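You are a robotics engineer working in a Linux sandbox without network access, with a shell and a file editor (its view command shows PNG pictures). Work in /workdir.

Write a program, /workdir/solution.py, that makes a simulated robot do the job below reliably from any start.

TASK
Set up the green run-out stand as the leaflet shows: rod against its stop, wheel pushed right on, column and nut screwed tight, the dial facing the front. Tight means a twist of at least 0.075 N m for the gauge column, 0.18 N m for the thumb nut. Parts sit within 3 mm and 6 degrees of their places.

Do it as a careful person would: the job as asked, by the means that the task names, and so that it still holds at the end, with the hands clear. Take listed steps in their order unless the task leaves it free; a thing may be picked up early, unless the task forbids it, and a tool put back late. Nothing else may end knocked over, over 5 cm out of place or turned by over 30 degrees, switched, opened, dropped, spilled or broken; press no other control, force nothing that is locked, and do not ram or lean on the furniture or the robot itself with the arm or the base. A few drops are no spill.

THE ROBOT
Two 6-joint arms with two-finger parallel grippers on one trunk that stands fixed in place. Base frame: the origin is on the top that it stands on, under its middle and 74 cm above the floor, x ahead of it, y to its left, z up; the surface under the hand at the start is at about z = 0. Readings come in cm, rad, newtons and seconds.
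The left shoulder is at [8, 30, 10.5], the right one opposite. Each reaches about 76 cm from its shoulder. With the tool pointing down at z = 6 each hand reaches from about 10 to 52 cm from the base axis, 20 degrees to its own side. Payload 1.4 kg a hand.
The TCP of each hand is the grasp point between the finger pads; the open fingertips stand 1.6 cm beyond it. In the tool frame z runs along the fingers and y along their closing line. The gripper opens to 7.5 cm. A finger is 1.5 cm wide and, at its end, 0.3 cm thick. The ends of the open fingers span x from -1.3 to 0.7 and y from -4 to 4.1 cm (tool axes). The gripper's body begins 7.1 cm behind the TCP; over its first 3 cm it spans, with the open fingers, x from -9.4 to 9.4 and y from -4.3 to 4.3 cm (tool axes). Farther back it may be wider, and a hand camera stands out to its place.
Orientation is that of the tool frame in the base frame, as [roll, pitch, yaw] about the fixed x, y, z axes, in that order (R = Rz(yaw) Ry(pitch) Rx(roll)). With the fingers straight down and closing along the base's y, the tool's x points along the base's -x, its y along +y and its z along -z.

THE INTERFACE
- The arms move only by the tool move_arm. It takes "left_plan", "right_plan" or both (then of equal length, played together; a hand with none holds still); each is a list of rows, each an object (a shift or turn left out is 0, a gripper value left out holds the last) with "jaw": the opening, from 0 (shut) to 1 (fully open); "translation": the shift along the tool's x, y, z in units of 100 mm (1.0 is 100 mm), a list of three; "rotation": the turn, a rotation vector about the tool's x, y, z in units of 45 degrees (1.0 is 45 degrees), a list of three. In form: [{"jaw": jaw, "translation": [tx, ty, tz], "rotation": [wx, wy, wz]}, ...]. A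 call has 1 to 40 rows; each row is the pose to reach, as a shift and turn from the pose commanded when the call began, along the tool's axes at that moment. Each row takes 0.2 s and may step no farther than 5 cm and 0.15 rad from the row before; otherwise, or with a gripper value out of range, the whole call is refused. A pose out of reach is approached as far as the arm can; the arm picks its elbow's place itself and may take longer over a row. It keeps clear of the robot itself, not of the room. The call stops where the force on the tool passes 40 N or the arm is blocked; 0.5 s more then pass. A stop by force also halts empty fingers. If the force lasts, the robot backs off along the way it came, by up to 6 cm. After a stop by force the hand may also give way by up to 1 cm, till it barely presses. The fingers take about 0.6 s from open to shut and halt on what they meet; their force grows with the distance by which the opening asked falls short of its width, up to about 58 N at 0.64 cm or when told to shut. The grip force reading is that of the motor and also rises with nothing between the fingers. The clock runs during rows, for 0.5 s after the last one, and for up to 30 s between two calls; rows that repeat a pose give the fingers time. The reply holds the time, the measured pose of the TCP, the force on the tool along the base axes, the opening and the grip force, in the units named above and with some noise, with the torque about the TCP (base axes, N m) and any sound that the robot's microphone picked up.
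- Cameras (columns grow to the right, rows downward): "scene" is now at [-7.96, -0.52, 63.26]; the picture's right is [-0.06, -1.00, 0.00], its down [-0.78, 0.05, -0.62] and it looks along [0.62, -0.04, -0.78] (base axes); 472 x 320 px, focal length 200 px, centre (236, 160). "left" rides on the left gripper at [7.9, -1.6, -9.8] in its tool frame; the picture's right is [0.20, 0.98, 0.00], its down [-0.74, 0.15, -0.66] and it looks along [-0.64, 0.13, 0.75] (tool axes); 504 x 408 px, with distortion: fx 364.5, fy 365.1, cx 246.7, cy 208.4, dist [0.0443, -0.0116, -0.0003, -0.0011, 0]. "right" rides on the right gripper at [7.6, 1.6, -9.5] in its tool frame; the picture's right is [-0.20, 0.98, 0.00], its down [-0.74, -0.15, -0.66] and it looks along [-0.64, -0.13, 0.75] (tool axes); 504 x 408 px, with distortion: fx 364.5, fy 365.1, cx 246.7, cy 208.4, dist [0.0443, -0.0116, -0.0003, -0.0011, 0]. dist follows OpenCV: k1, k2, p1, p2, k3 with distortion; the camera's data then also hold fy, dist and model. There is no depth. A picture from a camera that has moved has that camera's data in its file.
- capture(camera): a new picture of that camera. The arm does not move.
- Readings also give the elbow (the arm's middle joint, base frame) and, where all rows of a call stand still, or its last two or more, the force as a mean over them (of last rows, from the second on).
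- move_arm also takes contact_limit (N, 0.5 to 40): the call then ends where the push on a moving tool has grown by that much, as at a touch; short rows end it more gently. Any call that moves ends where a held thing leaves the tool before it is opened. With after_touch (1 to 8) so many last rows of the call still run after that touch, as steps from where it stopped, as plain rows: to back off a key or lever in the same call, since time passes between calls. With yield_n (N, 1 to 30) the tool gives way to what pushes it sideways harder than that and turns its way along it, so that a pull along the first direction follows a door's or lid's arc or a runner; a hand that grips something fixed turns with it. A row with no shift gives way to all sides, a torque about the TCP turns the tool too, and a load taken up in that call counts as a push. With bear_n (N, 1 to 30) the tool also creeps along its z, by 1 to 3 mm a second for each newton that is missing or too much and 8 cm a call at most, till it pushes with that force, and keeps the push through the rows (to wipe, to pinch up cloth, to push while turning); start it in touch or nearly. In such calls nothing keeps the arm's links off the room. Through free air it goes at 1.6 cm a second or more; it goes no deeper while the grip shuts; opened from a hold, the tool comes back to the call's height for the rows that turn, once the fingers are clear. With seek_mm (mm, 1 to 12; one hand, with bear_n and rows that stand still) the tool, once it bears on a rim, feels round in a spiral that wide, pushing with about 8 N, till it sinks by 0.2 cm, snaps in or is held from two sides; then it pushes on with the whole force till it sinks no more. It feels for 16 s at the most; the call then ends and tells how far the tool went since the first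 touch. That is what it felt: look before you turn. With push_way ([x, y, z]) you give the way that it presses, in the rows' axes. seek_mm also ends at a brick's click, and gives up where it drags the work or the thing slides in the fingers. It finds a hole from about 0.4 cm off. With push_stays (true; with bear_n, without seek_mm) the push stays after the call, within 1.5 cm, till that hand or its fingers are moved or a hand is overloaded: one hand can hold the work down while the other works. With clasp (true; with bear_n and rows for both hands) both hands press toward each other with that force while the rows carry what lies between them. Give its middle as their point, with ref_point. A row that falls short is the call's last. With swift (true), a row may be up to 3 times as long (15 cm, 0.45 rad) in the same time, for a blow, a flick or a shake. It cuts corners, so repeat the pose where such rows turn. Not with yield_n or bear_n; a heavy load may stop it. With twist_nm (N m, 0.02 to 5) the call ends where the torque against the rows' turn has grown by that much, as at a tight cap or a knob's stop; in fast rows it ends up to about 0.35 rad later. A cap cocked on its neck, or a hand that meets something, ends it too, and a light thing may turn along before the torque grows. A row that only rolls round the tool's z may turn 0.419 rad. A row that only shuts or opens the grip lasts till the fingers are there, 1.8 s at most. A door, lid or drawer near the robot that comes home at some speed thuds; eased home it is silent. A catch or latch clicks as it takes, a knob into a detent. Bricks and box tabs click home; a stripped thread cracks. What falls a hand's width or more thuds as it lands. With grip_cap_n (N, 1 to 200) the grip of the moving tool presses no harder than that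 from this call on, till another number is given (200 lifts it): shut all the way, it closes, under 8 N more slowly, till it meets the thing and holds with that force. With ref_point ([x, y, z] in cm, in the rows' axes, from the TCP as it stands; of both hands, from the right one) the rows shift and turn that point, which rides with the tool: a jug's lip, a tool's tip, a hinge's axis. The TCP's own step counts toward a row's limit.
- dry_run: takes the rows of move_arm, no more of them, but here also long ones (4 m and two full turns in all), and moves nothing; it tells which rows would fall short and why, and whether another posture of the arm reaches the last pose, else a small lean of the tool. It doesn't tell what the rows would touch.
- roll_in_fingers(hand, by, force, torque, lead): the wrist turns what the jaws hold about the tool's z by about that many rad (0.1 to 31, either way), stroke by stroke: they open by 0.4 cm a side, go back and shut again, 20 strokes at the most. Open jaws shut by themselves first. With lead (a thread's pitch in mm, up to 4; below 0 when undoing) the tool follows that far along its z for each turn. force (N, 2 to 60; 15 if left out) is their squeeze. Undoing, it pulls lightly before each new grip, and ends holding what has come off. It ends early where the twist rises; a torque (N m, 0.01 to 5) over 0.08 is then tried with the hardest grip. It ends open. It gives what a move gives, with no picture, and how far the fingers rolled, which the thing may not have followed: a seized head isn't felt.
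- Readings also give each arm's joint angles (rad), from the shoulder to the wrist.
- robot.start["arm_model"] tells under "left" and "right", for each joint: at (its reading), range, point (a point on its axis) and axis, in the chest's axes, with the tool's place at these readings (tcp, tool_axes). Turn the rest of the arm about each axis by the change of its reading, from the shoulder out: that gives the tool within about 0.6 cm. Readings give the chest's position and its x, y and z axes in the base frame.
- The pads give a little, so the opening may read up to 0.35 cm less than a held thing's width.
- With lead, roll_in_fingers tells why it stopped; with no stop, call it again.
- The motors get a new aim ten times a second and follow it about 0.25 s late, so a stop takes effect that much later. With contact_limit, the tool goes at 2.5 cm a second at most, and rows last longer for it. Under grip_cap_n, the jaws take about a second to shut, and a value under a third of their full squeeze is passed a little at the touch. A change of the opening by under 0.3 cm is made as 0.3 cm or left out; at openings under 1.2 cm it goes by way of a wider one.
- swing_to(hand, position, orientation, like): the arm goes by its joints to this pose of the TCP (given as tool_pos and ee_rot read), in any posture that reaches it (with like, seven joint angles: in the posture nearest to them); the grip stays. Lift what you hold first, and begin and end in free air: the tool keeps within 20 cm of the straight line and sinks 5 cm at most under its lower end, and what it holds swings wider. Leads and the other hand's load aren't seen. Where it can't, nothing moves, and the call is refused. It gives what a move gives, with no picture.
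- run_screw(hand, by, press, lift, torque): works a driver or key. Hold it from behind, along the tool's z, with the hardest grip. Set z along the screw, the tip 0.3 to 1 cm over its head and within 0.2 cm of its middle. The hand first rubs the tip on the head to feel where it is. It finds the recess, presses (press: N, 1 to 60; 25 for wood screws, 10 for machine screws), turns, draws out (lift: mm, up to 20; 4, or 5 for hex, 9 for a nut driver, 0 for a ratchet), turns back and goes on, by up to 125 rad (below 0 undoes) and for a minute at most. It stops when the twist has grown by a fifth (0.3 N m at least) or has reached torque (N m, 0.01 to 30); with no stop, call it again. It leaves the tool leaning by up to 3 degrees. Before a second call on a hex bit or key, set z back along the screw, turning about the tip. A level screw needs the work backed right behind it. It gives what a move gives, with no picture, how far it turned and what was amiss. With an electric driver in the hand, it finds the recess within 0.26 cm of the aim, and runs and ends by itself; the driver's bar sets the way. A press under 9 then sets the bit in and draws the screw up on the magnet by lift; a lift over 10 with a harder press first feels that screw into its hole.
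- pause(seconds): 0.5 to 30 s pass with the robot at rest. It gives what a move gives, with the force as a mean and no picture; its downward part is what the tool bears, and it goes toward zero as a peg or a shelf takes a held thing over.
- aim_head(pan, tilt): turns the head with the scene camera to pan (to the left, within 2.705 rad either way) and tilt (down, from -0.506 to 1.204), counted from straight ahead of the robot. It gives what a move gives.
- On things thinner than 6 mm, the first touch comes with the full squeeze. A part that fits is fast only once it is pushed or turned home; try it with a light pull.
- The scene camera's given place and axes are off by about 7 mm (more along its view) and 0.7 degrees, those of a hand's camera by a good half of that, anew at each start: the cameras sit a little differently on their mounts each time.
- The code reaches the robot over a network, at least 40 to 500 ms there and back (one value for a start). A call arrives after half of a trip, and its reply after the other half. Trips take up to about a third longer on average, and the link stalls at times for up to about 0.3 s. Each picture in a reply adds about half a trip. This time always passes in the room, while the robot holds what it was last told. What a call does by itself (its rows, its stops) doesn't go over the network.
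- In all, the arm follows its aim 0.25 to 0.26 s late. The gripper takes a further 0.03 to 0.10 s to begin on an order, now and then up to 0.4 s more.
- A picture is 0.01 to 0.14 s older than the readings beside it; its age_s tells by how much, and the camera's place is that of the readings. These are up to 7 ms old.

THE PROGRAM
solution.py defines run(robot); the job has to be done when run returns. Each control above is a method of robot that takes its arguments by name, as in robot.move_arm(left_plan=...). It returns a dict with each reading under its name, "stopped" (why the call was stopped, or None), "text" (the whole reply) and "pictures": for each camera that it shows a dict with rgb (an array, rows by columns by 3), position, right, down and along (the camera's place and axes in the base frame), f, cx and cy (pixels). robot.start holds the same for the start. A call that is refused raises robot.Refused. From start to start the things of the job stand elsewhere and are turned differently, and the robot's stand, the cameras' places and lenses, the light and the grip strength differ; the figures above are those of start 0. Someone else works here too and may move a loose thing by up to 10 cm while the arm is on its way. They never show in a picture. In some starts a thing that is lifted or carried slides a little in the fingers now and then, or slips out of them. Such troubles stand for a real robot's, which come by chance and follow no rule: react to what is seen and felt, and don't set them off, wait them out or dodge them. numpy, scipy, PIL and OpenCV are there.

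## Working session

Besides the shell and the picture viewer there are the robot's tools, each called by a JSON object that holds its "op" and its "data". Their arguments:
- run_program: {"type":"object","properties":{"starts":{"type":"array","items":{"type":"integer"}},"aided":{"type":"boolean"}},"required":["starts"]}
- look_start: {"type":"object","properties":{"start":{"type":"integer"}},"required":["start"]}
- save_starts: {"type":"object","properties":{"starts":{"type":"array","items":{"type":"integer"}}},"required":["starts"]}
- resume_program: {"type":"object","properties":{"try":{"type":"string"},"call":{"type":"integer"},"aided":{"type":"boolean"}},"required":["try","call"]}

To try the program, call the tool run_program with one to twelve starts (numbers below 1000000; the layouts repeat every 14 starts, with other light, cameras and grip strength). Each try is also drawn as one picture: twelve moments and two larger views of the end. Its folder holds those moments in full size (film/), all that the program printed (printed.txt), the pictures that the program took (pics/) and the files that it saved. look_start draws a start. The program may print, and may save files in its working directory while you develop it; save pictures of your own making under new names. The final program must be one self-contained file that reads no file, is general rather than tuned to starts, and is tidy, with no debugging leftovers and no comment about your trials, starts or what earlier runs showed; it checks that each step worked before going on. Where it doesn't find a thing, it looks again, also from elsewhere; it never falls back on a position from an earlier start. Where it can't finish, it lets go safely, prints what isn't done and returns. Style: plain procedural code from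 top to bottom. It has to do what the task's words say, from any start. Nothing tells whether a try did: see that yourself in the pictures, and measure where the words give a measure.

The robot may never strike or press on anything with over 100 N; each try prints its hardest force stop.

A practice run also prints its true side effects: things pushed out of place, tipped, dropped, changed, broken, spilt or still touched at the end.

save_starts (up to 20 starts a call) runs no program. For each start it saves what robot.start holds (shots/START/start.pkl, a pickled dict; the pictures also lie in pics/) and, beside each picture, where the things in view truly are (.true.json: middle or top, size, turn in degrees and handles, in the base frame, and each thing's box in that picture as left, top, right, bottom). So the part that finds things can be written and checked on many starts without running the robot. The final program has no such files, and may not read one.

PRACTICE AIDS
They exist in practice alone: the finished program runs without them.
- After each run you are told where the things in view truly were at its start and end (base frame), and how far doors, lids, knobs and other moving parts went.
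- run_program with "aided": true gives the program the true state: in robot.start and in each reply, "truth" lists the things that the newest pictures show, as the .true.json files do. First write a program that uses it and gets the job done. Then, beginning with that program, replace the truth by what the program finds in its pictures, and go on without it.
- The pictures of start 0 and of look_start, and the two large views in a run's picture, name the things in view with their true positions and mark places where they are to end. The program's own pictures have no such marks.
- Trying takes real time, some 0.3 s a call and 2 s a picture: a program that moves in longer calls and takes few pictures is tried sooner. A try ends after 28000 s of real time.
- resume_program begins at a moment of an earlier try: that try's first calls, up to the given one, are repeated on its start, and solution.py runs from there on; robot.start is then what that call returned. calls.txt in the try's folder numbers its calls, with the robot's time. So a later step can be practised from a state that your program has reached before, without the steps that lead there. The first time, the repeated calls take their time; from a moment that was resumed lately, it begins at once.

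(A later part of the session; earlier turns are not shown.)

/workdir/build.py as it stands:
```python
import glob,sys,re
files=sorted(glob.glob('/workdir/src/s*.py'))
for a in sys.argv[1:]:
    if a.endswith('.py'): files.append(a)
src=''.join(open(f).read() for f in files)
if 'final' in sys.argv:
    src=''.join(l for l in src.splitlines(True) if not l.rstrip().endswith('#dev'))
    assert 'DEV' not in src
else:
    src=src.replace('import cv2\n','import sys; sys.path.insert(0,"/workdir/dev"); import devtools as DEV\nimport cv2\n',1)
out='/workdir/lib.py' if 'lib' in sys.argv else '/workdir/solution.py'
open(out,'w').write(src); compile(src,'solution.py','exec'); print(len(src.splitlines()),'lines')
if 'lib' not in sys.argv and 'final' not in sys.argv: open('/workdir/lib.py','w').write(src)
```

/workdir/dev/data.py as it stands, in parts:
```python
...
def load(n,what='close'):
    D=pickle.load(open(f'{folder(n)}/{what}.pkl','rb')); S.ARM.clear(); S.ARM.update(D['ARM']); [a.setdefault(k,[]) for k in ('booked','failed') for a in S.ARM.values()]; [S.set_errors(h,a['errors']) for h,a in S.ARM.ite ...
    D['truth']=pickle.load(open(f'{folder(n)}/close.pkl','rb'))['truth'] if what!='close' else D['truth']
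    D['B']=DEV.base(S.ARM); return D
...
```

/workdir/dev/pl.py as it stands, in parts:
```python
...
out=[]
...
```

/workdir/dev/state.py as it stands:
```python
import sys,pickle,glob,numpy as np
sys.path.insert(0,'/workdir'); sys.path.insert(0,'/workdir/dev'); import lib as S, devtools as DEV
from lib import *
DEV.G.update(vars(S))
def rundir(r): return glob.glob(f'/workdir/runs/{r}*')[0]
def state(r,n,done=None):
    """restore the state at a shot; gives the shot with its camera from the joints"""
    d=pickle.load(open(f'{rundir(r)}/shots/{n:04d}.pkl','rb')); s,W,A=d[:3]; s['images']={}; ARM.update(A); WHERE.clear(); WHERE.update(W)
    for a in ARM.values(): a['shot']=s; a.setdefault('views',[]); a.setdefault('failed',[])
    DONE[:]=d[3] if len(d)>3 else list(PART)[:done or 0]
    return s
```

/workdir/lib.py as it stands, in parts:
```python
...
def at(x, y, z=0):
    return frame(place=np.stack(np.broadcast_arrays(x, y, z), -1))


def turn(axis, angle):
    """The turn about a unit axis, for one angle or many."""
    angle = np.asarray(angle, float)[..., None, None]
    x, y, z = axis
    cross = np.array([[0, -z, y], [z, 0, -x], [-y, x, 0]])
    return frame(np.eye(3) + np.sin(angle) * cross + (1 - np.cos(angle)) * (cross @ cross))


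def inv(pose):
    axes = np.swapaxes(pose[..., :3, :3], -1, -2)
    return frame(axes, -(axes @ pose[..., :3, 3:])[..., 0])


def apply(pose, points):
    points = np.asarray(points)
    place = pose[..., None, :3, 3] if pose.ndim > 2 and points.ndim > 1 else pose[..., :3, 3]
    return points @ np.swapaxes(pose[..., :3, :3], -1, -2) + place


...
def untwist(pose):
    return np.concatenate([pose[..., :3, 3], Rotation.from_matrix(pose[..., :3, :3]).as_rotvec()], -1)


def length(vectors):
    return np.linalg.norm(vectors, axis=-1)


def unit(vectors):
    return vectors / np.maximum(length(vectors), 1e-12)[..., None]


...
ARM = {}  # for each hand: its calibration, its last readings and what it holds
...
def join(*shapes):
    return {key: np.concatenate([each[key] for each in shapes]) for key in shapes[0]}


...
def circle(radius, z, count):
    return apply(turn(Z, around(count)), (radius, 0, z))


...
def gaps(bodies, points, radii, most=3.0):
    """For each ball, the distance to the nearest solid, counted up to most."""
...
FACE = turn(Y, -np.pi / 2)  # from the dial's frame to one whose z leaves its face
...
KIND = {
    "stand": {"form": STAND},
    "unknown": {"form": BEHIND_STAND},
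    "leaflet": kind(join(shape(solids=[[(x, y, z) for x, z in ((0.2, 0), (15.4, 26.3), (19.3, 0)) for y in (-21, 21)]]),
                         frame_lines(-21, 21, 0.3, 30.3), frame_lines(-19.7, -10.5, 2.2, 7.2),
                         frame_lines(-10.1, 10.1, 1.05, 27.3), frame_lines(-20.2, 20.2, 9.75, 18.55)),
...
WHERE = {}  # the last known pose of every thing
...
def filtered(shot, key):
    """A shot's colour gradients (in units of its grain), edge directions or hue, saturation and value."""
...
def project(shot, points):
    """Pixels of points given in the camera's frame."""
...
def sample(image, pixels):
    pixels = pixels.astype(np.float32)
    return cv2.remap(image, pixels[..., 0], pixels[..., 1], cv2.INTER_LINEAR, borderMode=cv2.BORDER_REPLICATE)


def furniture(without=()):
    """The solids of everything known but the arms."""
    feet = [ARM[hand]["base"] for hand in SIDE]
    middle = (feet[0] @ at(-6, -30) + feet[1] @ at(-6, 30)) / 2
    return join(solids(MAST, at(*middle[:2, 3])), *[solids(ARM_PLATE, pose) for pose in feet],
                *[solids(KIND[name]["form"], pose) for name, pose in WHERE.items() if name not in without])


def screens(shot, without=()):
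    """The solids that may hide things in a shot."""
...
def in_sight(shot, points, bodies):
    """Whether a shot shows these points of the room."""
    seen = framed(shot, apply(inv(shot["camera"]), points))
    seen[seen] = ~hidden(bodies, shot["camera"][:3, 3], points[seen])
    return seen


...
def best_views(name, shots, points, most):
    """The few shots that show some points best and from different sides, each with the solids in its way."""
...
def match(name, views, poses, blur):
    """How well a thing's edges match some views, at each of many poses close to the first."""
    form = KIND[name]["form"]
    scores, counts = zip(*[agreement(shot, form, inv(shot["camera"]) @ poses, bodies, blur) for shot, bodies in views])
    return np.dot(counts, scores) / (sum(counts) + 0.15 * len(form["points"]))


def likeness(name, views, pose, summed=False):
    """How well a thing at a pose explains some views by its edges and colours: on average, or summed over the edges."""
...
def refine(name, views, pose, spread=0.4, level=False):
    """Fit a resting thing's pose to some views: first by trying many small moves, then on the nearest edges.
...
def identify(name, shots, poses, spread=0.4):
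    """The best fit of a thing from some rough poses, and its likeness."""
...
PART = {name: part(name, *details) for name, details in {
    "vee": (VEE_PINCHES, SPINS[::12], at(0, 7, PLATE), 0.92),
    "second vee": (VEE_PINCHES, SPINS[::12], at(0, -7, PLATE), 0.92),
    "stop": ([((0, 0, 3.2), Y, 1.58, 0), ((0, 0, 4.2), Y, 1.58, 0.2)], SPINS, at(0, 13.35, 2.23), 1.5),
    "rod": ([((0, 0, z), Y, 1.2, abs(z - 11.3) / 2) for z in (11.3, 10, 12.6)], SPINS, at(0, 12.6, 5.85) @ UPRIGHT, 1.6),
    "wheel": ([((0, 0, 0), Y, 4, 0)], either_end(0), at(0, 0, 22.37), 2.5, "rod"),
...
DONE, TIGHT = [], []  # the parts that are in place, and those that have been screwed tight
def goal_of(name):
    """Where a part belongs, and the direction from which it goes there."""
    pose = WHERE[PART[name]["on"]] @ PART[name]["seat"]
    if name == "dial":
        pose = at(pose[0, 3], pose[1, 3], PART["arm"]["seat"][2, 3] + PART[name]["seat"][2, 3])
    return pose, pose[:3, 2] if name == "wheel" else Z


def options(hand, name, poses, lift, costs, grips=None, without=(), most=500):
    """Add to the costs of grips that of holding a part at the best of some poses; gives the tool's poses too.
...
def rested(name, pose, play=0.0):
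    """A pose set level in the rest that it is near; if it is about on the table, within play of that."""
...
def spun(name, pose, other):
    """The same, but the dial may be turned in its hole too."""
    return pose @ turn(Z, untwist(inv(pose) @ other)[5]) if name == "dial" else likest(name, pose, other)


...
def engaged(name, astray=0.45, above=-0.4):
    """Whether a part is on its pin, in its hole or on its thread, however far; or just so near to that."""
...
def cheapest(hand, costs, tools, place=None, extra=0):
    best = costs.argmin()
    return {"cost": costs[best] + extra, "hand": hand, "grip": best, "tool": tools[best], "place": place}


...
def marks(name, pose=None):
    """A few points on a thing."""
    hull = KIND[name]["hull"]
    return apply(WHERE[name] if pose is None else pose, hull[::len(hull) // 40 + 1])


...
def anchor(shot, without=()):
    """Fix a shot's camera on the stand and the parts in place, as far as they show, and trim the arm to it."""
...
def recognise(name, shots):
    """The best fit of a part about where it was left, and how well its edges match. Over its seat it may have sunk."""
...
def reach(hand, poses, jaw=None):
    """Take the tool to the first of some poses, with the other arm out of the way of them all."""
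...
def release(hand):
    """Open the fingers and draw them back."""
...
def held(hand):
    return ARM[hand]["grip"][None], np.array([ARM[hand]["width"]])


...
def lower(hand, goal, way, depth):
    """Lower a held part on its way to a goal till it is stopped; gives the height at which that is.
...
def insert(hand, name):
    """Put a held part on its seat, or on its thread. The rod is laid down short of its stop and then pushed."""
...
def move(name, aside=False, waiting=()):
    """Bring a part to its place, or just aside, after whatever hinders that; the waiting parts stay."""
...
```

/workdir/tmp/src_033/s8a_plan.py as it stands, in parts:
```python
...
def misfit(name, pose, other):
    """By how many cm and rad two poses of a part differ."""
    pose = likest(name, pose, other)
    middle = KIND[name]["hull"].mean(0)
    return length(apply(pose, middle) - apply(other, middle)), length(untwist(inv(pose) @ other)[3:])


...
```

View /workdir/tmp/a.png

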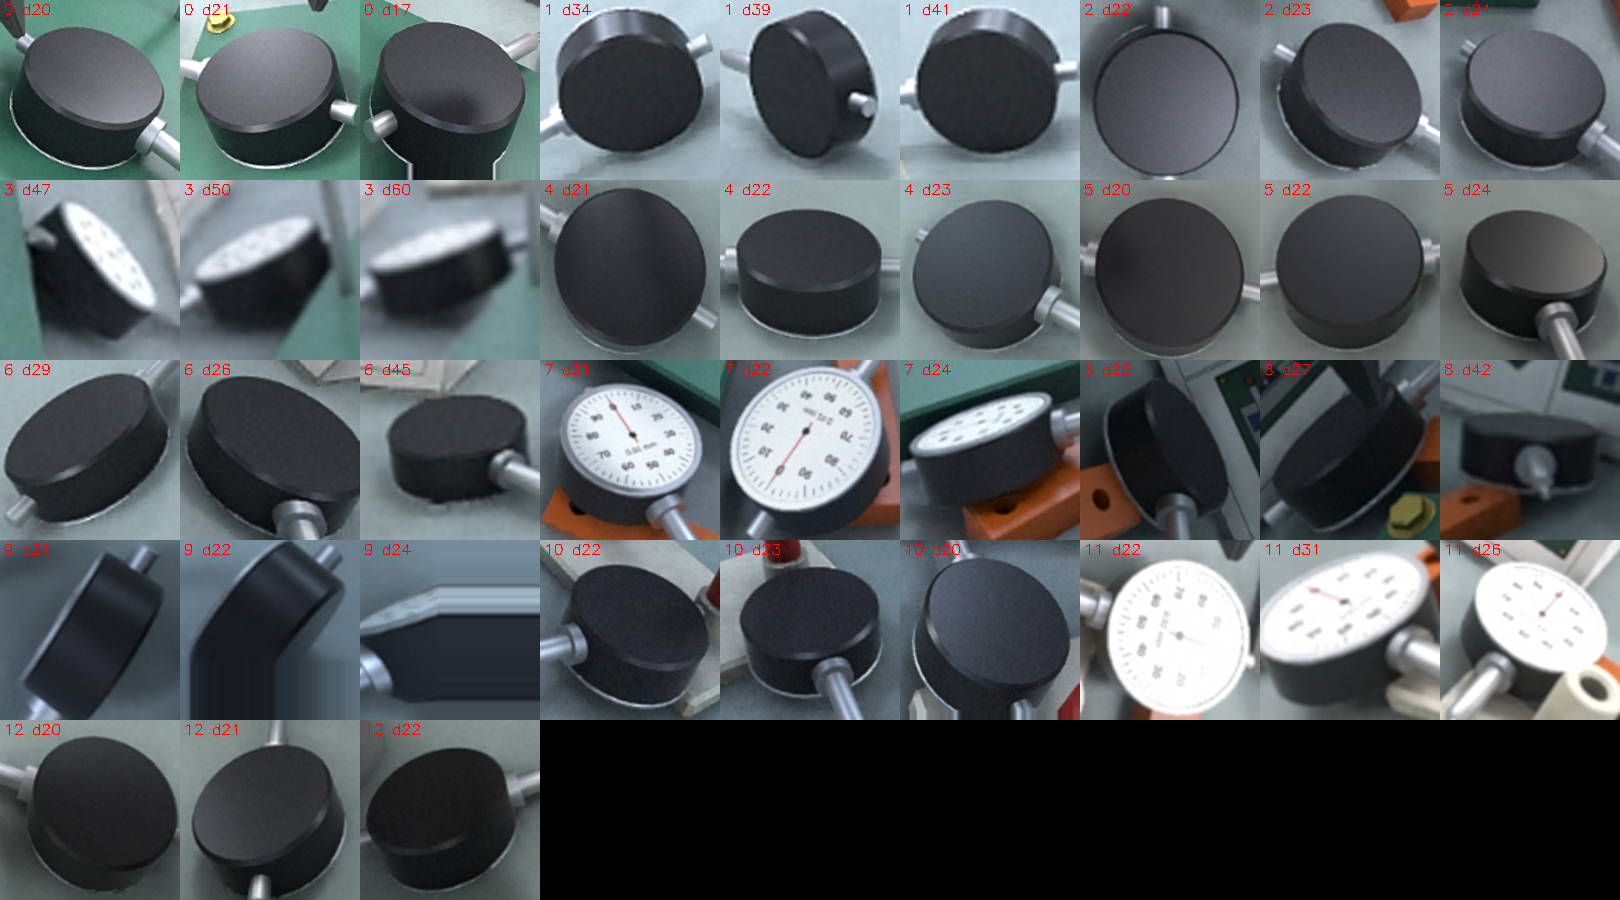

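```bash
cd /workdir; export OMP_NUM_THREADS=1 OPENBLAS_NUM_THREADS=1; cat > dev/dials.py <<'EOF'
from data import *
import state as ST, os
def stats(s,P,bodies):
    hue,sat,val=S.filtered(s,'hsv'); grey=((sat<0.35)&(val>0.6*np.percentile(val[::4,::4],85)))[:260]; br=np.median(val[:260][grey])
    loc=S.inv(s['camera'])@P; eye=S.inv(loc)[:3,3]; face=eye[0]<0
    pts=S.apply(S.FACE,S.circle(1.5,1 if face else -1,8)); seen=S.in_sight(s,S.apply(P,pts),bodies)
    if seen.sum()<4 or abs(S.unit(eye)[0])<0.2: return None
    px=S.project(s,S.apply(loc,pts[seen]))[None]
    tex=cv2.GaussianBlur(S.length(S.filtered(s,0)),(0,0),2.5)
    return face,S.length(eye),abs(S.unit(eye)[0]),np.median(S.sample(val,px))/br,np.median(S.sample(tex,px))
R=[]
for n in range(14):
    W=pickle.load(open(f'/workdir/tmp/det{n}.pkl','rb'))
    for what in ('close','survey'):
        D=load(n,what); S.WHERE.update(W)
        for s,b in S.best_views('dial',D['shots'],S.marks('dial'),5):
            r=stats(s,W['dial'],b)
            if r: R.append((n,)+r)
for run in ['032_start1','032_start2','032_start3','032_start4','032_start5','033_start18','033_start19','033_start20']:
    fs=sorted(glob.glob(f'/workdir/runs/{run}/shots/*.pkl'))[-8:]
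    for f in fs:
        s=ST.state(run,int(os.path.basename(f)[:4])); P=S.WHERE['dial']
        if P[2,2]>0.95 and P[2,3]>12:
            r=stats(s,P,S.screens(s,('dial',)))
            if r: R.append((100+int(run.split('start')[1]),)+r)
R=np.array(R,float); np.set_printoptions(precision=2,suppress=True,threshold=9999)
F=R[R[:,1]==1]; B=R[R[:,1]==0]
print('face\n',F[np.argsort(F[:,4])][:,[0,2,3,4,5]]); print('back brightest\n',B[np.argsort(-B[:,4])][:16,[0,2,3,4,5]], len(B))
EOF
cd dev; python dials.py
```

```text
face
 [[  3.    47.47   0.32   0.23   0.55]
 [  9.    41.17   0.48   0.83   0.76]
 [119.    12.75   0.93   0.85   0.66]
 [118.    34.95   0.62   0.89   0.65]
 [119.    18.56   0.44   0.93   0.76]
 [120.    22.66   0.5    0.93   0.72]
 [119.    16.43   0.86   0.97   0.51]
 [119.    18.85   0.68   0.97   0.68]
 [118.    19.46   0.49   0.99   0.59]
 [120.    19.8    0.72   0.99   0.6 ]
 [118.    19.13   0.48   1.01   0.62]
 [103.    18.61   0.47   1.03   0.63]
 [103.    18.2    0.76   1.05   0.45]
 [103.    27.33   0.38   1.06   0.78]
 [119.    21.56   0.51   1.08   0.69]
 [119.    18.64   0.4    1.1    0.69]
 [  7.    21.18   0.87   1.15   0.73]
 [118.    20.66   0.5    1.15   0.56]
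 [120.    24.32   0.91   1.2    0.7 ]
 [ 11.    23.99   0.66   1.22   0.6 ]
 [118.    18.31   0.26   1.23   0.67]
 [  3.    45.51   0.39   1.26   0.66]
 [ 11.    25.51   0.69   1.28   0.53]
 [ 11.    42.37   0.71   1.31   0.71]
 [ 11.    57.2    0.42   1.32   0.36]
 [  3.    46.71   0.26   1.32   0.71]
 [  7.    43.92   0.8    1.34   0.78]
 [  7.    37.02   0.64   1.34   0.77]
 [ 11.    31.23   0.57   1.34   0.62]
 [ 11.    40.1    0.76   1.35   0.7 ]
 [  3.    50.39   0.25   1.35   0.83]
 [ 11.    56.73   0.43   1.37   0.4 ]
 [  3.    37.45   0.36   1.37   0.78]
 [ 11.    22.41   0.93   1.37   0.22]
 [  7.    33.8    0.79   1.37   0.67]
 [  3.    36.38   0.56   1.38   0.83]
 [ 11.    34.32   0.7    1.39   0.72]
 [  7.    24.07   0.3    1.39   0.81]
 [ 11.    48.12   0.56   1.41   0.86]
 [  3.    38.76   0.84   1.42   0.66]
 [  7.    21.85   0.84   1.42   0.55]
 [  3.    36.26   0.42   1.45   0.56]
 [  7.    46.39   0.78   1.48   0.53]
 [  3.    34.43   0.51   1.49   0.8 ]
 [  7.    20.79   0.77   1.53   0.69]
 [  7.    35.52   0.55   1.54   0.79]
 [  7.    36.4    0.97   1.66   0.71]]
back brightest
 [[ 2.   39.11  0.83  0.89  0.17]
 [ 2.   23.99  0.76  0.78  0.13]
 [ 6.   58.86  0.46  0.74  0.38]
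 [ 2.   22.25  0.97  0.67  0.15]
 [ 6.   36.86  0.84  0.64  0.15]
 [ 0.   20.66  0.7   0.63  0.14]
 [10.   34.37  0.82  0.63  0.12]
 [ 0.   56.62  0.25  0.61  0.81]
 [ 4.   61.57  0.4   0.6   0.45]
 [ 8.   42.04  0.22  0.58  0.65]
 [ 0.   28.17  0.71  0.57  0.14]
 [ 0.   20.26  0.61  0.55  0.11]
 [ 2.   36.26  0.82  0.54  0.09]
 [ 5.   23.85  0.63  0.53  0.34]
 [ 0.   29.92  0.76  0.52  0.09]
 [10.   56.79  0.41  0.52  0.48]] 88
```

```bash
cd /workdir; export OMP_NUM_THREADS=1 OPENBLAS_NUM_THREADS=1; cat > tmp/p.py <<'EOF'
import sys; sys.path.insert(0,'tmp'); from sub import sub
sub('s4','''        masks["not black"] = ~masks["black"]
''','''        masks["printed"] = value / max(bright, 0.1) + 0.6 * cv2.GaussianBlur(length(filtered(shot, 0)), (0, 0), 2.5) > 1.13
        masks["plain"] = ~masks["printed"]
''')
sub('s4','Black and pale are measured against the table.','Black, pale and printed are measured against the table.')
sub('s3','''[("black", apply(FACE, circle(1.5, -1, 8)), X), ("not black", apply(FACE, circle(1.5, 1, 8)), -X)],''',
 '''[(colour, apply(FACE, circle(1.5, z, 8)), -z * X) for colour, z in (("black", -1), ("plain", -1), ("printed", 1))],''')
sub('s8b','''    views, poses = best_views(name, shots, marks(name), 5), [WHERE[name]]
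    if not views:
        return 0, WHERE[name]
    if engaged(name, 1.0, 3.0):
        goal, way = goal_of(name)
        sunk = at(*np.outer(np.arange(0, PART[name]["depth"] + 2, 0.1), way).T) @ spun(name, goal, WHERE[name])
        poses = [refine(name, views, pose, 0.15) for pose in poses + [sunk[match(name, views, sunk, 1.5).argmax()]]]
    else:
        poses = [identify(name, shots, [rested(name, WHERE[name], 0.2)])[1]]
    return max(((match(name, views, pose[None], 0)[0], pose) for pose in poses), key=lambda each: each[0])
''','''    views = best_views(name, shots, marks(name), 5)
    if not views:
        return 0, WHERE[name]
    if engaged(name, 1.0, 3.0):
        goal, way = goal_of(name)
        sunk = at(*np.outer(np.arange(0, PART[name]["depth"] + 2, 0.1), way).T) @ spun(name, goal, WHERE[name])
        poses = [refine(name, views, pose, 0.15) for pose in (WHERE[name], sunk[match(name, views, sunk, 1.5).argmax()])]
        pose = max(poses, key=lambda pose: match(name, views, pose[None], 0)[0])
        if name == "dial":
            pose = max(pose, refine(name, views, pose @ turn(Z, np.pi), 0.15), key=lambda pose: likeness(name, views, pose))
    else:
        pose = identify(name, shots, [rested(name, WHERE[name], 0.2)])[1]
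    return match(name, views, pose[None], 0)[0], pose
''')
sub('s8a','''"stop": (1,), "rod"''','''"stop": (0, 2), "rod"''')
sub('s8a','''"nut": (0,), "dial"''','''"nut": (0, 0, 2), "dial"''')
sub('s8a','''def plan(name, aside=False, without=()):''','''def remoteness(name, place):
    """A guess at what it costs to seat a part from a place where it needs more than one grip for that."""
    tilt = np.arccos(np.clip((place @ PART[name]["alike"])[:, 2, :3] @ goal_of(name)[0][2, :3], -1, 1)).min()
    middle = (ARM["left"]["base"] + ARM["right"]["base"]) @ at(18, 0) / 2
    return 12 + 3 * tilt + length((place - middle)[:2, 3]) / 10


def plan(name, aside=False, without=()):''')
sub('s8a','''            plans += [cheapest(hand, options(hand, name, place @ alike, 2 * Z, totals, None, without, 40)[0], tools, place,
                               min(after, 12 + length(place[:2, 3]) / 10) + 1 + 6 * (name == "dial" and abs(place[2, 0]) < 0.5)) for hand, (totals, tools) in picks.items()]
''','''            after = min(after, remoteness(name, place)) + (7 if name == "dial" and abs(place[2, 0]) < 0.5 else 1)
            plans += [cheapest(hand, options(hand, name, place @ alike, 2 * Z, totals, None, without, 40)[0], tools, place, after)
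                      for hand, (totals, tools) in picks.items()]
''')
EOF
python tmp/p.py; python build.py lib; cat > dev/t.py <<'EOF'
from state import *
DEV.say=lambda *a:None
for run,ns in (('033_start16',(767,769)),('033_start16',(805,807))):
    shots=[]
    for n in ns:
        s=state(run,n); shots.append(anchor(s,('dial',)))
    sc,P=recognise('dial',shots); print(sc,untwist(P),P[:3,0].round(2),'was',WHERE['dial'][:3,0].round(2))
import glob,os
for run in ('033_start18','033_start19','033_start20'):
    ns=[int(os.path.basename(f)[:4]) for f in sorted(glob.glob(f'/workdir/runs/{run}/shots/*.pkl'))[-2:]]
    shots=[anchor(state(run,n),('dial',)) for n in ns]
    sc,P=recognise('dial',shots); print(sc,untwist(P),P[:3,0].round(2),'was',WHERE['dial'][:3,0].round(2))
EOF
cd dev; python t.py; python det.py 0 1 2 3 4 5 6 7 8 9 10 11 12 13 dial
```

```text
2032 lines
0.5425812571351754 [ 11.44  -22.362   1.184  -0.652  -1.501  -0.649] [-0.03  0.01  1.  ] was [-0.03  0.01  1.  ]
0.5348939293573801 [-0.158 -0.056 14.162  0.045 -0.023  3.115] [-1.    0.03  0.03] was [ 1.   -0.   -0.01]
0.5390092884745962 [ 0.074 -0.011 13.915  0.029  0.026  0.006] [ 1.    0.01 -0.03] was [ 1. -0.  0.]
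0.627520333382607 [-0.063  0.079 14.014  0.014  0.017 -0.034] [ 1.   -0.03 -0.02] was [ 1.   -0.01 -0.  ]
0.5406858493077432 [ 0.069 -0.146 14.021 -0.009 -0.003 -0.036] [ 1.   -0.04  0.  ] was [ 1.   -0.01 -0.  ]
0 dia 62 12s
1 dia 66 12s
2 dia 63 13s
3 dia 64 13s
4 dia 61 10s
5 dia 54 8s
6 dia 59 11s
7 dia 65 11s
8 dia 60 11s
9 dia 61 11s
10 dia 57 10s
11 dia 59 11s
12 dia 62 9s
13 dia 60 9s
```

```bash
cd /workdir/dev; export OMP_NUM_THREADS=1 OPENBLAS_NUM_THREADS=1; cat > mc2.py <<'EOF'
import sys; args=sys.argv[1:]; sys.argv[1:]=[]
from pl import *
rng=np.random.default_rng(int(args[0])); order=list(S.PART); only=[a for a in args if a in order]
for n in [int(a) for a in args[1:] if a.isdigit()]:
    D=load(n,'survey'); W0=pickle.load(open(f'/workdir/tmp/det{n}.pkl','rb'))
    for A in S.ARM.values(): A['q']=np.array([-0.8,-0.35,1.45,1.3,np.pi/2,0])
    for i,name in enumerate(order):
        if only and name not in only: continue
        for r,rest in enumerate(S.KIND[name]['rests']):
            S.WHERE.clear(); S.WHERE.update(W0); S.DONE[:]=[]; S.TIGHT[:]=[]; out.clear()
            for A in S.ARM.values(): A['failed']=[]
            for e in order[:i]: S.WHERE[e]=S.goal_of(e)[0]; S.DONE.append(e)
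            a,b=S.marks(name).mean(0)[:2],S.goal_of(name)[0][:2,3]
            for tries in range(300):
                p=a+(b-a)*rng.uniform(0,1)+rng.normal(0,3,2); slab=abs(p[0]-4)<8.5 and abs(p[1])<16
                P=S.at(*p,2.2*slab)@S.turn(S.Z,rng.uniform(0,6.283))@S.at(*-S.apply(rest,S.KIND[name]['middle'])[:2])@rest
                pts=S.apply(P,S.KIND[name]['hull'])
                if S.gaps(S.furniture((name,)),pts+(0,0,0.35),0).min()>0.3: break
            else: continue
            S.WHERE[name]=P; t=time.process_time(); p=S.marks(name).mean(0); dist=min(S.length(p[:2]-A['base'][:2,3]) for A in S.ARM.values())
            try: S.move(name); res='ok'
            except S.Trouble as e: res='FAIL'
            print(n,name,'rest',r,res,p.round(1),round(dist,1),' '.join(out),f'{time.process_time()-t:.0f}s',flush=True)
EOF
(timeout 560 python mc2.py 1 0 1 2 3 > ../tmp/o1 2>&1 &) ; timeout 560 python mc2.py 2 4 5 6 7 > ../tmp/o2 2>&1; sleep 5; cat ../tmp/o1 ../tmp/o2 | awk '{print $2,$3,$4,$5,$6}' | grep -c ok; grep -h FAIL ../tmp/o1 ../tmp/o2 | cut -c1-200; grep -h " nut\| stop\| wheel" ../tmp/o1 | cut -c1-160
```

```text
107
0 second vee rest 3 FAIL [-2.2 31.   2. ] 22.2 dia:r9.4/20+ sec:l25.7/0+ sec:l25.8/10+ sec:l25.7/10+ sec:l25.6/10+ sec:l25.7/10+ sec:l25.7/10+ sec:l25.7/10+ sec:l25.6/10+ sec:l25.6/10+ sec:l25.6/10+ s
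0 wheel rest 0 FAIL [ 2.8 -1.1  4.3] 36.7 dia:r10.4/0+ ! ! ! ! ! ! ! ! ! ! ! 23s
0 arm rest 1 FAIL [  9.6 -22.1   1.3] 33.9 dia:r8.3/0+ arm:r20.6/10+ arm:r20.4/10+ arm:r21.1/0+ arm:r20.7/0+ arm:r20.8/0+ arm:r20.6/10+ arm:l20.9/10+ arm:r20.5/10+ arm:l20.9/10+ arm:r20.5/10+ arm:r20.
0 nut rest 1 FAIL [ -1.2 -22.8   0.7] 23.1 dia:r8.2/0+ nut:r28.5/0+ nut:r28.5/0+ nut:r28.6/0+ nut:r28.7/0+ nut:r28.6/0+ nut:r28.5/0+ nut:r28.6/0+ nut:r28.7/0+ nut:r28.6/0+ nut:r28.6/0+ nut:r28.6/0+ 37
1 vee rest 2 FAIL [-9.   3.   2.8] 25.5 vee:l21.9/0+ ! ! ! ! ! ! vee:l21.9/0+ ! ! ! ! 16s
1 vee rest 3 FAIL [-11.9   1.3   2. ] 25.4 vee:l26.3/0+ vee:l26.6/0+ vee:l26.7/0+ vee:l26.7/0+ vee:l26.6/0+ vee:l26.6/0+ vee:l26.6/0+ vee:l26.6/0+ vee:l26.8/0+ vee:l26.6/0+ vee:l26.6/0+ vee:l26.7/0+ 2
1 second vee rest 2 FAIL [-13.5  11.1   2.8] 16.4 sec:l21.7/0+ sec:l21.7/0+ sec:l21.7/0+ sec:l21.5/0+ sec:l22.8/0+ sec:l22.7/10+ sec:l22.8/10+ sec:l22.8/10+ sec:l23.0/10+ sec:l22.8/10+ sec:l22.9/10+ s
1 second vee rest 3 FAIL [-14.2   9.3   2. ] 17.4 sec:l25.7/10+ sec:l26.6/0+ sec:l26.5/0+ sec:l26.5/0+ ! sec:l26.5/0+ sec:l26.5/0+ sec:l26.6/0+ sec:l26.5/0+ sec:l26.5/0+ sec:l26.5/0+ sec:l26.7/0+ 20s
1 stop rest 1 FAIL [5.8 2.4 4.6] 36.7 ! ! ! ! ! ! ! ! ! ! ! ! 36s
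1 arm rest 1 FAIL [ -8.6 -11.7   1.3] 29.5 arm:r20.7/0+ arm:r22.0/0+ arm:r20.9/0+ arm:r20.7/0+ arm:r21.1/0+ arm:r20.8/0+ arm:r20.5/0+ arm:r20.5/0+ arm:r20.7/0+ arm:r20.8/0+ arm:r20.5/0+ arm:r20.6/0+ 2
1 nut rest 1 FAIL [ 5.1 -9.   2.9] 40.3 ! ! ! ! ! ! ! ! ! ! ! ! 29s
2 vee rest 2 FAIL [-7.8 17.2  2.8] 11.5 ! ! ! ! ! ! ! ! ! ! ! ! 16s
2 vee rest 3 FAIL [ 2.9 10.3  4.2] 23.6 ! ! ! ! ! ! ! ! ! ! ! ! 16s
2 second vee rest 2 FAIL [8. 8. 5.] 29.2 ! ! ! ! ! ! ! ! ! ! ! ! 17s
4 second vee rest 3 FAIL [ 4.  -4.7  4.2] 28.1 ! ! ! ! ! ! ! ! ! ! ! ! 10s
4 stop rest 1 FAIL [ 11.8 -26.1   2.4] 40.7 sto:r28.9/10+ sto:r28.4/10+ sto:r28.3/0+ sto:r28.3/0+ sto:r28.3/0+ sto:r28.2/0+ sto:r28.4/0+ sto:r28.5/0+ sto:r28.5/10+ sto:r28.4/0+ sto:r28.4/0+ sto:r28.3/
4 wheel rest 1 FAIL [ 4.2 10.9  3. ] 33.3 whe:r20.7/0+ whe:r20.8/0+ whe:l20.8/0+ whe:l20.6/0+ whe:l20.4/0+ whe:l20.4/0+ whe:r20.7/0+ whe:r20.2/0+ whe:l20.6/0+ whe:l20.3/0+ whe:l20.6/0+ whe:l20.4/0+ 46
4 arm rest 1 FAIL [7.8 6.4 3.5] 34.4 arm:r20.8/10+ arm:l20.2/0+ arm:l20.6/0+ arm:l20.4/0+ arm:l20.0/10+ arm:l20.3/0+ arm:l20.2/0+ arm:l20.3/0+ arm:l20.3/0+ arm:l20.3/0+ arm:l20.4/0+ arm:l20.7/10+ 22s
4 nut rest 1 FAIL [  2.2 -10.1   2.9] 26.5 ! ! ! ! ! ! ! ! ! ! ! ! 20s
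5 vee rest 3 FAIL [-13.4   3.5   2. ] 18.4 vee:l24.9/0+ ! ! ! vee:l26.9/0+ vee:l26.9/0+ vee:l27.0/0+ vee:l27.0/0+ vee:l26.9/0+ vee:l27.0/0+ vee:l26.9/0+ vee:l27.0/0+ 18s
5 second vee rest 1 FAIL [-8.6 13.5  1.3] 16.2 ! ! ! ! ! ! ! ! ! ! ! ! 16s
5 second vee rest 2 FAIL [-11.5  23.4   2.8] 13.4 sec:l22.6/10+ sec:l22.3/0+ sec:l22.3/0+ sec:l22.2/0+ sec:l22.2/0+ sec:l22.2/10+ sec:l22.2/10+ sec:l22.2/0+ sec:l22.2/0+ sec:l22.2/0+ sec:l22.2/0+ sec:
5 second vee rest 3 FAIL [-3.5 -2.4  4.2] 29.4 ! ! ! ! ! ! ! ! ! ! ! ! 16s
5 stop rest 1 FAIL [ 11.3 -18.6   2.4] 41.9 sto:r27.2/20+ sto:r26.7/0+ sto:r26.5/0+ sto:r26.6/0+ sto:r26.8/0+ sto:r26.7/0+ sto:r26.7/0+ sto:r26.5/0+ sto:r26.6/0+ sto:r26.8/0+ sto:r26.7/0+ sto:r26.6/0+
5 arm rest 1 FAIL [ 11.5 -11.1   3.5] 46.3 arm:r21.7/20+ arm:l20.6/0+ arm:l20.7/0+ arm:l21.1/0+ arm:l21.0/0+ arm:l21.3/0+ arm:l20.9/0+ arm:l20.7/0+ arm:l20.4/0+ arm:l20.5/0+ arm:l21.2/0+ arm:l20.5/0+ 
5 nut rest 1 FAIL [ -7.2 -15.5   0.7] 30.6 nut:r27.2/0+ nut:r27.2/0+ nut:r27.3/0+ nut:r27.7/0+ nut:r27.6/0+ nut:r27.4/0+ nut:r27.3/0+ nut:r27.3/0+ nut:r27.5/0+ nut:r27.4/0+ nut:r27.3/0+ nut:r27.3/0+ 3
6 vee rest 3 FAIL [-5.8 19.9  2. ] 22.9 vee:l25.7/0+ vee:l25.7/10+ vee:l25.7/0+ vee:l25.9/0+ vee:l25.6/0+ vee:l25.7/0+ vee:l25.8/10+ vee:l25.8/0+ vee:l25.9/0+ vee:l26.0/10+ vee:l25.6/0+ vee:l25.7/0+ 2
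6 second vee rest 3 FAIL [-4.5  2.6  4.2] 35.7 ! ! ! ! ! ! ! ! ! ! ! ! 19s
6 arm rest 1 FAIL [18.5 14.9  1.3] 46.6 arm:l21.4/0+ arm:r20.9/10+ arm:r20.5/0+ arm:r20.8/0+ arm:r21.1/10+ arm:r21.6/0+ arm:r20.9/0+ arm:l20.8/0+ arm:l20.5/0+ arm:l20.4/10+ arm:l20.8/0+ arm:l20.6/0+ 2
0 stop rest 0 ok [  4.5 -20.3   2.7] 29.2 dia:r8.6/10+ sto:r1.7/20>20 7s
0 stop rest 1 ok [ 1.  15.3  4.6] 31.2 dia:r9.9/10+ sto:l10.0/50+ sto:l4.7/30>60 10s
0 stop rest 2 ok [  7.6 -13.8   3. ] 34.0 dia:r8.9/10+ sto:l4.4/40>50 7s
0 wheel rest 0 FAIL [ 2.8 -1.1  4.3] 36.7 dia:r10.4/0+ ! ! ! ! ! ! ! ! ! ! ! 23s
0 wheel rest 1 ok [ 8.8 11.   3. ] 40.0 dia:r8.5/0+ whe:r3.7/40>50 6s
0 nut rest 0 ok [  5.8 -24.    0.9] 30.0 dia:r8.8/0+ nut:r2.8/20>20s3.0 5s
0 nut rest 1 FAIL [ -1.2 -22.8   0.7] 23.1 dia:r8.2/0+ nut:r28.5/0+ nut:r28.5/0+ nut:r28.6/0+ nut:r28.7/0+ nut:r28.6/0+ nut:r28.5/0+ nut:r28.6/0+ nut:r28.7/0+ n
0 nut rest 2 ok [ -0.1 -14.3   3.6] 26.8 dia:r7.7/0+ nut:r11.0/5+ nut:r7.7/40>50s2.8 17s
1 stop rest 0 ok [  7.  -14.9   4.9] 38.0 sto:l1.9/20>20 2s
1 stop rest 1 FAIL [5.8 2.4 4.6] 36.7 ! ! ! ! ! ! ! ! ! ! ! ! 36s
1 stop rest 2 ok [  6. -14.   3.] 37.8 sto:r21.6/10+ sto:l4.0/40>50 3s
1 wheel rest 0 ok [ 4.4 21.   2.1] 28.6 whe:l2.2/15>30 0s
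1 wheel rest 1 ok [ 5.  20.7  0.8] 29.2 whe:l8.4/30+ whe:r3.7/30>69 3s
1 nut rest 0 ok [  3.8 -23.6   0.9] 30.9 nut:r4.5/30>30s2.2 1s
1 nut rest 1 FAIL [ 5.1 -9.   2.9] 40.3 ! ! ! ! ! ! ! ! ! ! ! ! 29s
1 nut rest 2 ok [  8.4 -10.9   3.6] 41.6 nut:r12.0/10+ nut:r8.7/40>50s2.5 9s
```

```bash
cd /workdir; export OMP_NUM_THREADS=1 OPENBLAS_NUM_THREADS=1; pkill -f mc2.py; grep -c "def remoteness" src/s8a_plan.py; cat > tmp/p.py <<'EOF'
import sys; sys.path.insert(0,'tmp'); from sub import sub
sub('s8a','''    """Poses in which a part that is on the table would lie as it does, but in easier reach."""
    points = marks(name)
    if points[:, 2].min() > 0.9:
        return []
''','''    """Poses in which a part that lies level would lie as it does, but in easier reach."""
    points = marks(name)
    if max((WHERE[name] @ inv(rest))[2, 2] for rest in KIND[name]["rests"]) < np.cos(0.07):
        return []
''')
sub('s8a','''def rested(name, pose, play=0.0):''','''def place_options(hand, name, place, costs, grips=None, without=(), tilted=True, most=500):
    """The options for leaving a part in a place. It may be let go tilted, by less than it falls back from."""
    points, poses = apply(place, KIND[name]["hull"]), [place]
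    middle, sole = points.mean(0), points[points[:, 2] < points[:, 2].min() + 0.1]
    for way in np.r_[place[:3, :3].T, -place[:3, :3].T]:
        edge = sole[(sole @ way).argmax()]
        angle = 0.7 * np.arctan2((edge - middle) @ way, middle[2] - edge[2])
        if tilted and abs(way[2]) < 0.05 and angle > 0.15:
            poses.append(at(*edge) @ turn(np.cross(Z, way), angle) @ at(*-edge) @ place)
    poses = (np.array(poses)[:, None] @ PART[name]["alike"]).reshape(-1, 4, 4)
    extra = 3 * (np.arange(len(poses)) >= len(PART[name]["alike"]))
    return options(hand, name, poses, 2 * Z, costs[:, None] + extra, grips, without, most)


def rested(name, pose, play=0.0):''')
sub('s8a','''    if min(each["cost"] for each in plans) > 5.5 and not engaged(name):
        seats''','''    for tilted, enough in ((False, 5.5), (True, 16)):
        if min(each["cost"] for each in plans) < enough or engaged(name):
            break
        seats''')
sub('s8a','''options(hand, name, place @ alike, 2 * Z, totals, None, without, 40)[0], tools, place, after)''','''place_options(hand, name, place, totals, None, without, tilted, 40)[0], tools, place, after)''')
sub('s8a','''[((0, 0, 1.05), Y, 2.8, 0), ((0, 0, 0.78), Z, 1.57, 0.5)]''','''[((0, 0, 1.05), Y, 2.8, 0), ((0, 0, 0.72), Y, 2.8, 1), ((0, 0, 0.78), Z, 1.57, 0.5)]''')
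sub('s8b','''    costs, tools = options(hand, name, place @ PART[name]["alike"], 2 * Z, np.zeros(1), held(hand))''','''    costs, tools = place_options(hand, name, place, np.zeros(1), held(hand))''')
sub('s8b','''    lower(hand, goal, Z, 0.3)
    release(hand)
''','''    lower(hand, goal, Z, 0.3)
    release(hand)
    if misfit(name, goal, place)[1] > 0.1:
        WHERE[name] = place
''')
sub('s8a','''12 + 3 * tilt + length''','''12 + 5 * tilt + length''')
EOF
python tmp/p.py; python build.py lib; cd dev; (timeout 540 python mc2.py 1 0 1 2 3 vee stop wheel arm nut > ../tmp/o1 2>&1 &) ; timeout 540 python mc2.py 2 4 5 6 7 vee stop wheel arm nut > ../tmp/o2 2>&1; sleep 5; cat ../tmp/o1 ../tmp/o2 | grep -c " ok "; grep -h "FAIL\|Error" ../tmp/o1 ../tmp/o2 | cut -c1-140; grep -h "nut rest 1\|arm rest 1\|vee rest [23]" ../tmp/o1 ../tmp/o2| grep ok | cut -c1-160
```

```text
1
2050 lines
103
0 stop rest 2 FAIL [0.4 2.9 3. ] 38.0 dia:r8.3/0+ ! ! ! ! ! ! ! ! ! ! ! 68s
1 nut rest 2 FAIL [ 3.8 -2.   3.6] 37.9 ! ! ! ! ! ! ! ! ! ! ! ! 56s
2 stop rest 2 FAIL [-7.5 19.7  0.8] 11.6 ! ! ! ! ! ! ! ! ! ! ! ! 40s
4 wheel rest 1 FAIL [6.  2.6 3. ] 31.5 whe:r23.8/0+ whe:r23.7/0+ whe:l23.8/0+ whe:l23.7/0+ whe:l23.6/0+ whe:l23.6/0+ whe:l23.5/0+ whe:l23.5/
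5 nut rest 0 FAIL [-0.5 -1.3  3.1] 30.8 ! ! ! ! ! ! ! ! ! ! ! ! 62s
7 nut rest 0 FAIL [1.  0.6 3.1] 37.9 ! ! ! ! ! ! ! ! ! ! ! ! 57s
7 nut rest 1 FAIL [ 2.5 -1.3  2.9] 40.3 ! ! ! ! ! ! ! ! ! ! ! ! 57s
0 vee rest 2 ok [-13.   18.5   2.8] 18.8 dia:r8.6/10+ vee:l5.6/0+ vee:l3.5/40>50 12s
0 vee rest 3 ok [-4.3 14.7  4.2] 27.5 dia:r8.7/10+ vee:l27.5/50+ vee:l7.3/0+ vee:l4.0/40>50 15s
0 arm rest 1 ok [ 12.8 -19.1   1.3] 37.5 dia:r9.2/10+ arm:r22.9/30+ arm:r7.7/10+ arm:r3.6/20>20 11s
0 nut rest 1 ok [ -0.6 -19.3   0.7] 24.4 dia:r8.4/0+ nut:r15.5/30+ nut:r7.4/40>50s2.8 17s
1 vee rest 2 ok [-4.7  5.1  5. ] 26.8 vee:l2.3/50>40 0s
1 vee rest 3 ok [-14.6   5.1   2. ] 20.8 vee:r30.3/10+ vee:r10.4/20+ vee:r2.5/20>20 7s
1 arm rest 1 ok [  0.5 -14.7   3.5] 33.0 arm:r11.3/40+ arm:r4.4/30>30 3s
1 nut rest 1 ok [ 9.  -3.4  2.9] 42.8 nut:r17.7/20+ nut:l7.6/40>50s2.7 7s
2 vee rest 2 ok [-9.7 33.   2.8] 16.9 vee:l7.9/20+ vee:l1.5/0>0 3s
2 vee rest 3 ok [-7.7 19.2  2. ] 11.4 vee:l31.3/40+ vee:l24.5/0+ vee:l8.0/0+ vee:l4.7/40>50 6s
2 arm rest 1 ok [ 9.7 -7.4  3.5] 39.0 arm:r12.1/40+ arm:r5.1/40>40 2s
2 nut rest 1 ok [ -2.4 -27.    0.7] 22.0 nut:r18.2/30+ nut:r9.8/33>60s0.9 9s
3 vee rest 2 ok [-11.   13.4   2.8] 24.2 vee:l4.3/40>50 0s
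3 vee rest 3 ok [-13.1  15.4   2. ] 21.3 vee:l26.5/10+ vee:l7.5/0+ vee:l4.2/40>50 6s
3 arm rest 1 ok [-13.9  -2.7   1.3] 25.6 arm:r23.6/0+ arm:l11.3/40+ arm:l4.1/30>30 7s
4 vee rest 2 ok [-11.4  16.8   2.8] 26.7 vee:r8.2/50+ vee:r3.0/40>40 2s
4 vee rest 3 ok [-2.3  7.9  4.2] 26.2 vee:r8.5/50+ vee:l4.2/40>50 1s
4 arm rest 1 ok [-13.2 -19.2   1.3] 16.5 arm:r10.5/30+ arm:r3.4/20>20 2s
4 nut rest 1 ok [-11.7 -14.6   0.7] 14.7 nut:r18.8/30+ nut:l10.3/40>50s1.0 8s
5 vee rest 2 ok [-14.2   5.7   2.8] 16.2 vee:l5.1/0+ vee:l3.0/40>50 3s
5 vee rest 3 ok [-13.2   4.2   2. ] 18.1 vee:l27.6/10+ vee:l8.7/20+ vee:l1.4/10>10 7s
5 arm rest 1 ok [  8.  -21.2   1.3] 37.8 arm:l11.5/40+ arm:l3.4/20>20 4s
5 nut rest 1 ok [ -4.8 -18.9   0.7] 29.4 nut:r17.2/30+ nut:r9.4/30>60s0.8 11s
6 vee rest 2 ok [-11.3  21.    2.8] 18.0 vee:l2.1/40>50 0s
6 vee rest 3 ok [-12.3  20.2   2. ] 17.9 vee:l26.6/10+ vee:l7.4/0+ vee:l4.1/40>50 6s
6 arm rest 1 ok [10.3  5.1  3.5] 44.7 arm:l11.6/30+ arm:r3.9/20>20 3s
6 nut rest 1 ok [ -5.1 -18.8   0.7] 20.8 nut:r18.7/30+ nut:l10.4/0+ nut:l7.6/40>50s2.6 15s
7 vee rest 2 ok [-12.    0.8   2.8] 30.7 vee:r2.9/40>50 0s
7 vee rest 3 ok [-14.1  -3.5   2. ] 29.8 vee:l26.7/20+ vee:l23.6/0+ vee:l23.5/0+ vee:l8.3/30+ vee:l1.5/10>10 16s
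7 arm rest 1 ok [ 9.  -9.2  3.5] 40.1 arm:l13.4/30+ arm:r4.0/30>30 3s
```

```bash
cd /workdir; export OMP_NUM_THREADS=1 OPENBLAS_NUM_THREADS=1; cat > tmp/p.py <<'EOF'
import sys; sys.path.insert(0,'tmp'); from sub import sub
sub('s8a','''        totals[some] += 12 * (1 + tools[some, 2, 2]) + 4 / (most - least + 0.25) - 2
''','''        slant = 1 + tools[some, 2, 2]
        totals[some] += 12 * slant + 30 * slant ** 2 + 4 / (most - least + 0.25) - 2
''')
sub('s8a','"wheel": (1,)','"wheel": (0, 1)')
EOF
python tmp/p.py; python build.py; cd dev; (python pl.py 0 1 2 3 4 5 6 > ../tmp/o1 &); python pl.py 7 8 9 10 11 12 13; sleep 10; cat ../tmp/o1; python mc2.py 2 4 wheel nut; rm -rf ../tmp/src_034; cp -r ../src ../tmp/src_034
```

```text
2051 lines
7 vee:l1.7/10>10 sec:l2.1/20>20 sto:r2.1/30>30 rod:l1.2/10>18 whe:l2.8/0>30 col:r10.8/30+ col:r1.9/20>20s3.4 sle:r1.8/30>30 dia:r6.8/10+ arm:r4.0/30>30 nut:l3.1/20>20s2.8 dia:r3.0/30>60t0.0/0.0 30s
8 vee:l1.8/20>20 sec:l5.2/30+ sec:l1.9/10>10 sto:r2.1/30>30 rod:l1.6/18>18 whe:l3.1/0>30 col:r1.7/20>20s3.2 sle:r1.8/30>30 dia:r9.2/29+ arm:r4.0/30>30 nut:l3.4/20>20s2.6 dia:l4.5/30>60t-1.3/-0.4 dia:l0.8/30t-1.0/-1.0 21s
9 vee:l1.6/10>10 sec:r2.8/20>20 sto:r1.8/20>20 rod:l1.9/15>15 whe:l3.6/10>31 col:r1.3/10>10s4.0 sle:r1.8/30>30 arm:l4.1/30>30 nut:r3.1/20>20s2.8 dia:r15.3/15+ dia:r1.7/20>50t0.0/0.0 21s
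10 vee:l1.5/10>10 sec:l1.9/20>20 sto:r1.9/20>20 rod:l1.6/18>18 whe:l3.2/0>30 col:r19.7/15+ col:r5.3/37+ col:r1.1/10>10s4.0 sle:r2.2/30>30 arm:r3.7/20>20 nut:r3.0/20>20s2.9 dia:r4.2/30>60t1.3/0.5 dia:l0.7/30t0.8/0.8 29s
11 vee:l1.8/0>0 sec:l1.6/10>10 sto:r2.6/40>40 rod:l1.6/0>15 whe:l2.7/0>30 col:r19.7/7+ col:r5.5/37+ col:l0.8/10>10s4.0 sle:r2.1/30>30 dia:r6.5/19+ arm:r9.4/10+ arm:l3.4/20>20 nut:l2.9/20>20s3.1 dia:r3.1/30>60t0.0/0.0 33s
12 vee:l1.4/10>10 sec:l1.4/10>10 sto:l2.0/20>20 rod:l1.8/18>10 whe:l2.8/10>10 col:r5.6/37+ col:l0.8/10>10s4.0 sle:l1.4/20>20 arm:r8.5/10+ arm:l3.6/20>20 nut:l2.1/10>10s4.0 dia:r7.1/30>72t0.8/0.1 dia:l0.8/20t0.7/0.7 25s
13 vee:l1.7/20>20 sec:l3.4/30>30 sto:r1.8/20>20 rod:l1.4/10>18 whe:l3.3/10>31 col:r1.0/10>10s4.0 sle:r1.6/30>30 arm:r3.9/20>20 nut:r3.0/20>20s2.9 dia:r5.6/30>63t1.3/0.4 dia:r0.7/30t1.0/1.0 19s
0 dia:r8.2/0+ vee:l1.9/0>0 sec:l2.3/20>20 sto:r1.8/20>20 rod:l1.6/18>18 whe:l3.8/10>31 col:r9.2/30+ col:r1.1/10>10s4.0 sle:r1.8/30>30 arm:r3.6/20>20 nut:r2.9/20>20s3.0 dia:r4.3/30>60t1.3/0.3 dia:r0.7/30t1.0/1.0 32s
1 vee:l1.4/10>10 sec:r2.2/20>20 sto:r2.5/30>30 rod:l1.7/0>15 whe:l2.7/0>30 col:r9.0/27+ col:l1.0/10>10s4.0 sle:l2.0/30>30 arm:r4.3/30>30 nut:l3.7/20>20s2.8 dia:r3.2/41>50t-0.5/-0.2 dia:l0.7/30t-0.4/-0.4 23s
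2 vee:l1.4/0>0 sec:l2.6/20>20 sto:r2.8/40>40 rod:l1.4/0>15 whe:l2.6/0>15 col:l8.5/17+ col:l0.9/10>10s4.0 sle:r2.2/40>40 arm:r10.1/20+ arm:r5.1/40>40 nut:l3.1/20>20s3.2 dia:r5.0/30>63t0.8/0.1 dia:l0.7/20t0.7/0.7 23s
3 vee:l1.6/0>0 sec:r2.3/20>20 sto:r1.8/20>20 rod:l1.4/10>18 whe:l3.2/10>31 col:r20.0/3+ col:r5.5/37+ col:r1.1/10>10s4.0 sle:r1.7/30>30 arm:r7.4/0+ arm:r3.6/20>20 nut:r3.1/20>20s2.9 dia:r11.9/17+ dia:r3.3/20>72t0.0/0.0 34s
4 vee:r1.4/10>10 sec:r1.7/10>10 sto:r1.6/20>20 rod:r2.8/33>30 whe:r4.0/20>20 col:r0.7/10>10s4.0 sle:r1.8/20>20 arm:r10.3/0+ arm:r4.9/10>10 nut:r2.1/10>10s4.0 dia:r6.3/10>81t2.4/0.1 dia:r1.0/30t2.3/2.3 19s
5 vee:l1.8/0>0 sec:l2.5/0>0 sto:r3.1/40>40 rod:l2.9/31>18 whe:l2.6/0>15 col:r6.3/37+ col:l1.6/20>20s3.8 sle:l1.5/20>20 arm:r8.1/10+ arm:l3.5/20>20 nut:l2.5/10>10s3.7 dia:r4.8/17>70t1.0/0.0 dia:l0.7/30t1.0/1.0 22s
6 vee:l1.6/10>10 sec:l2.2/20>20 sto:r1.8/20>20 rod:l1.6/10>18 whe:l3.8/10>31 col:r1.3/10>10s4.0 sle:r1.7/30>30 arm:l8.6/10+ arm:r3.9/20>20 nut:r3.3/20>20s2.7 dia:r5.3/20>75t1.3/0.1 dia:r0.8/30t1.2/1.2 19s
4 wheel rest 0 ok [ 6.  20.5  2.1] 40.5 whe:r1.8/0>0 1s
4 wheel rest 1 ok [7.5 6.3 3. ] 34.2 whe:l6.7/50+ whe:r1.5/0>0 4s
4 nut rest 0 ok [-7.4 -6.2  0.9] 16.7 nut:r5.3/30>30s3.2 0s
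4 nut rest 1 ok [-2.6 -2.4  2.9] 21.9 nut:r27.0/40+ nut:l8.5/20+ nut:r1.9/10>10s4.0 15s
4 nut rest 2 ok [-13.   -8.6   1.4] 11.2 nut:r9.2/25+ nut:r1.8/10>10s4.0 6s
```

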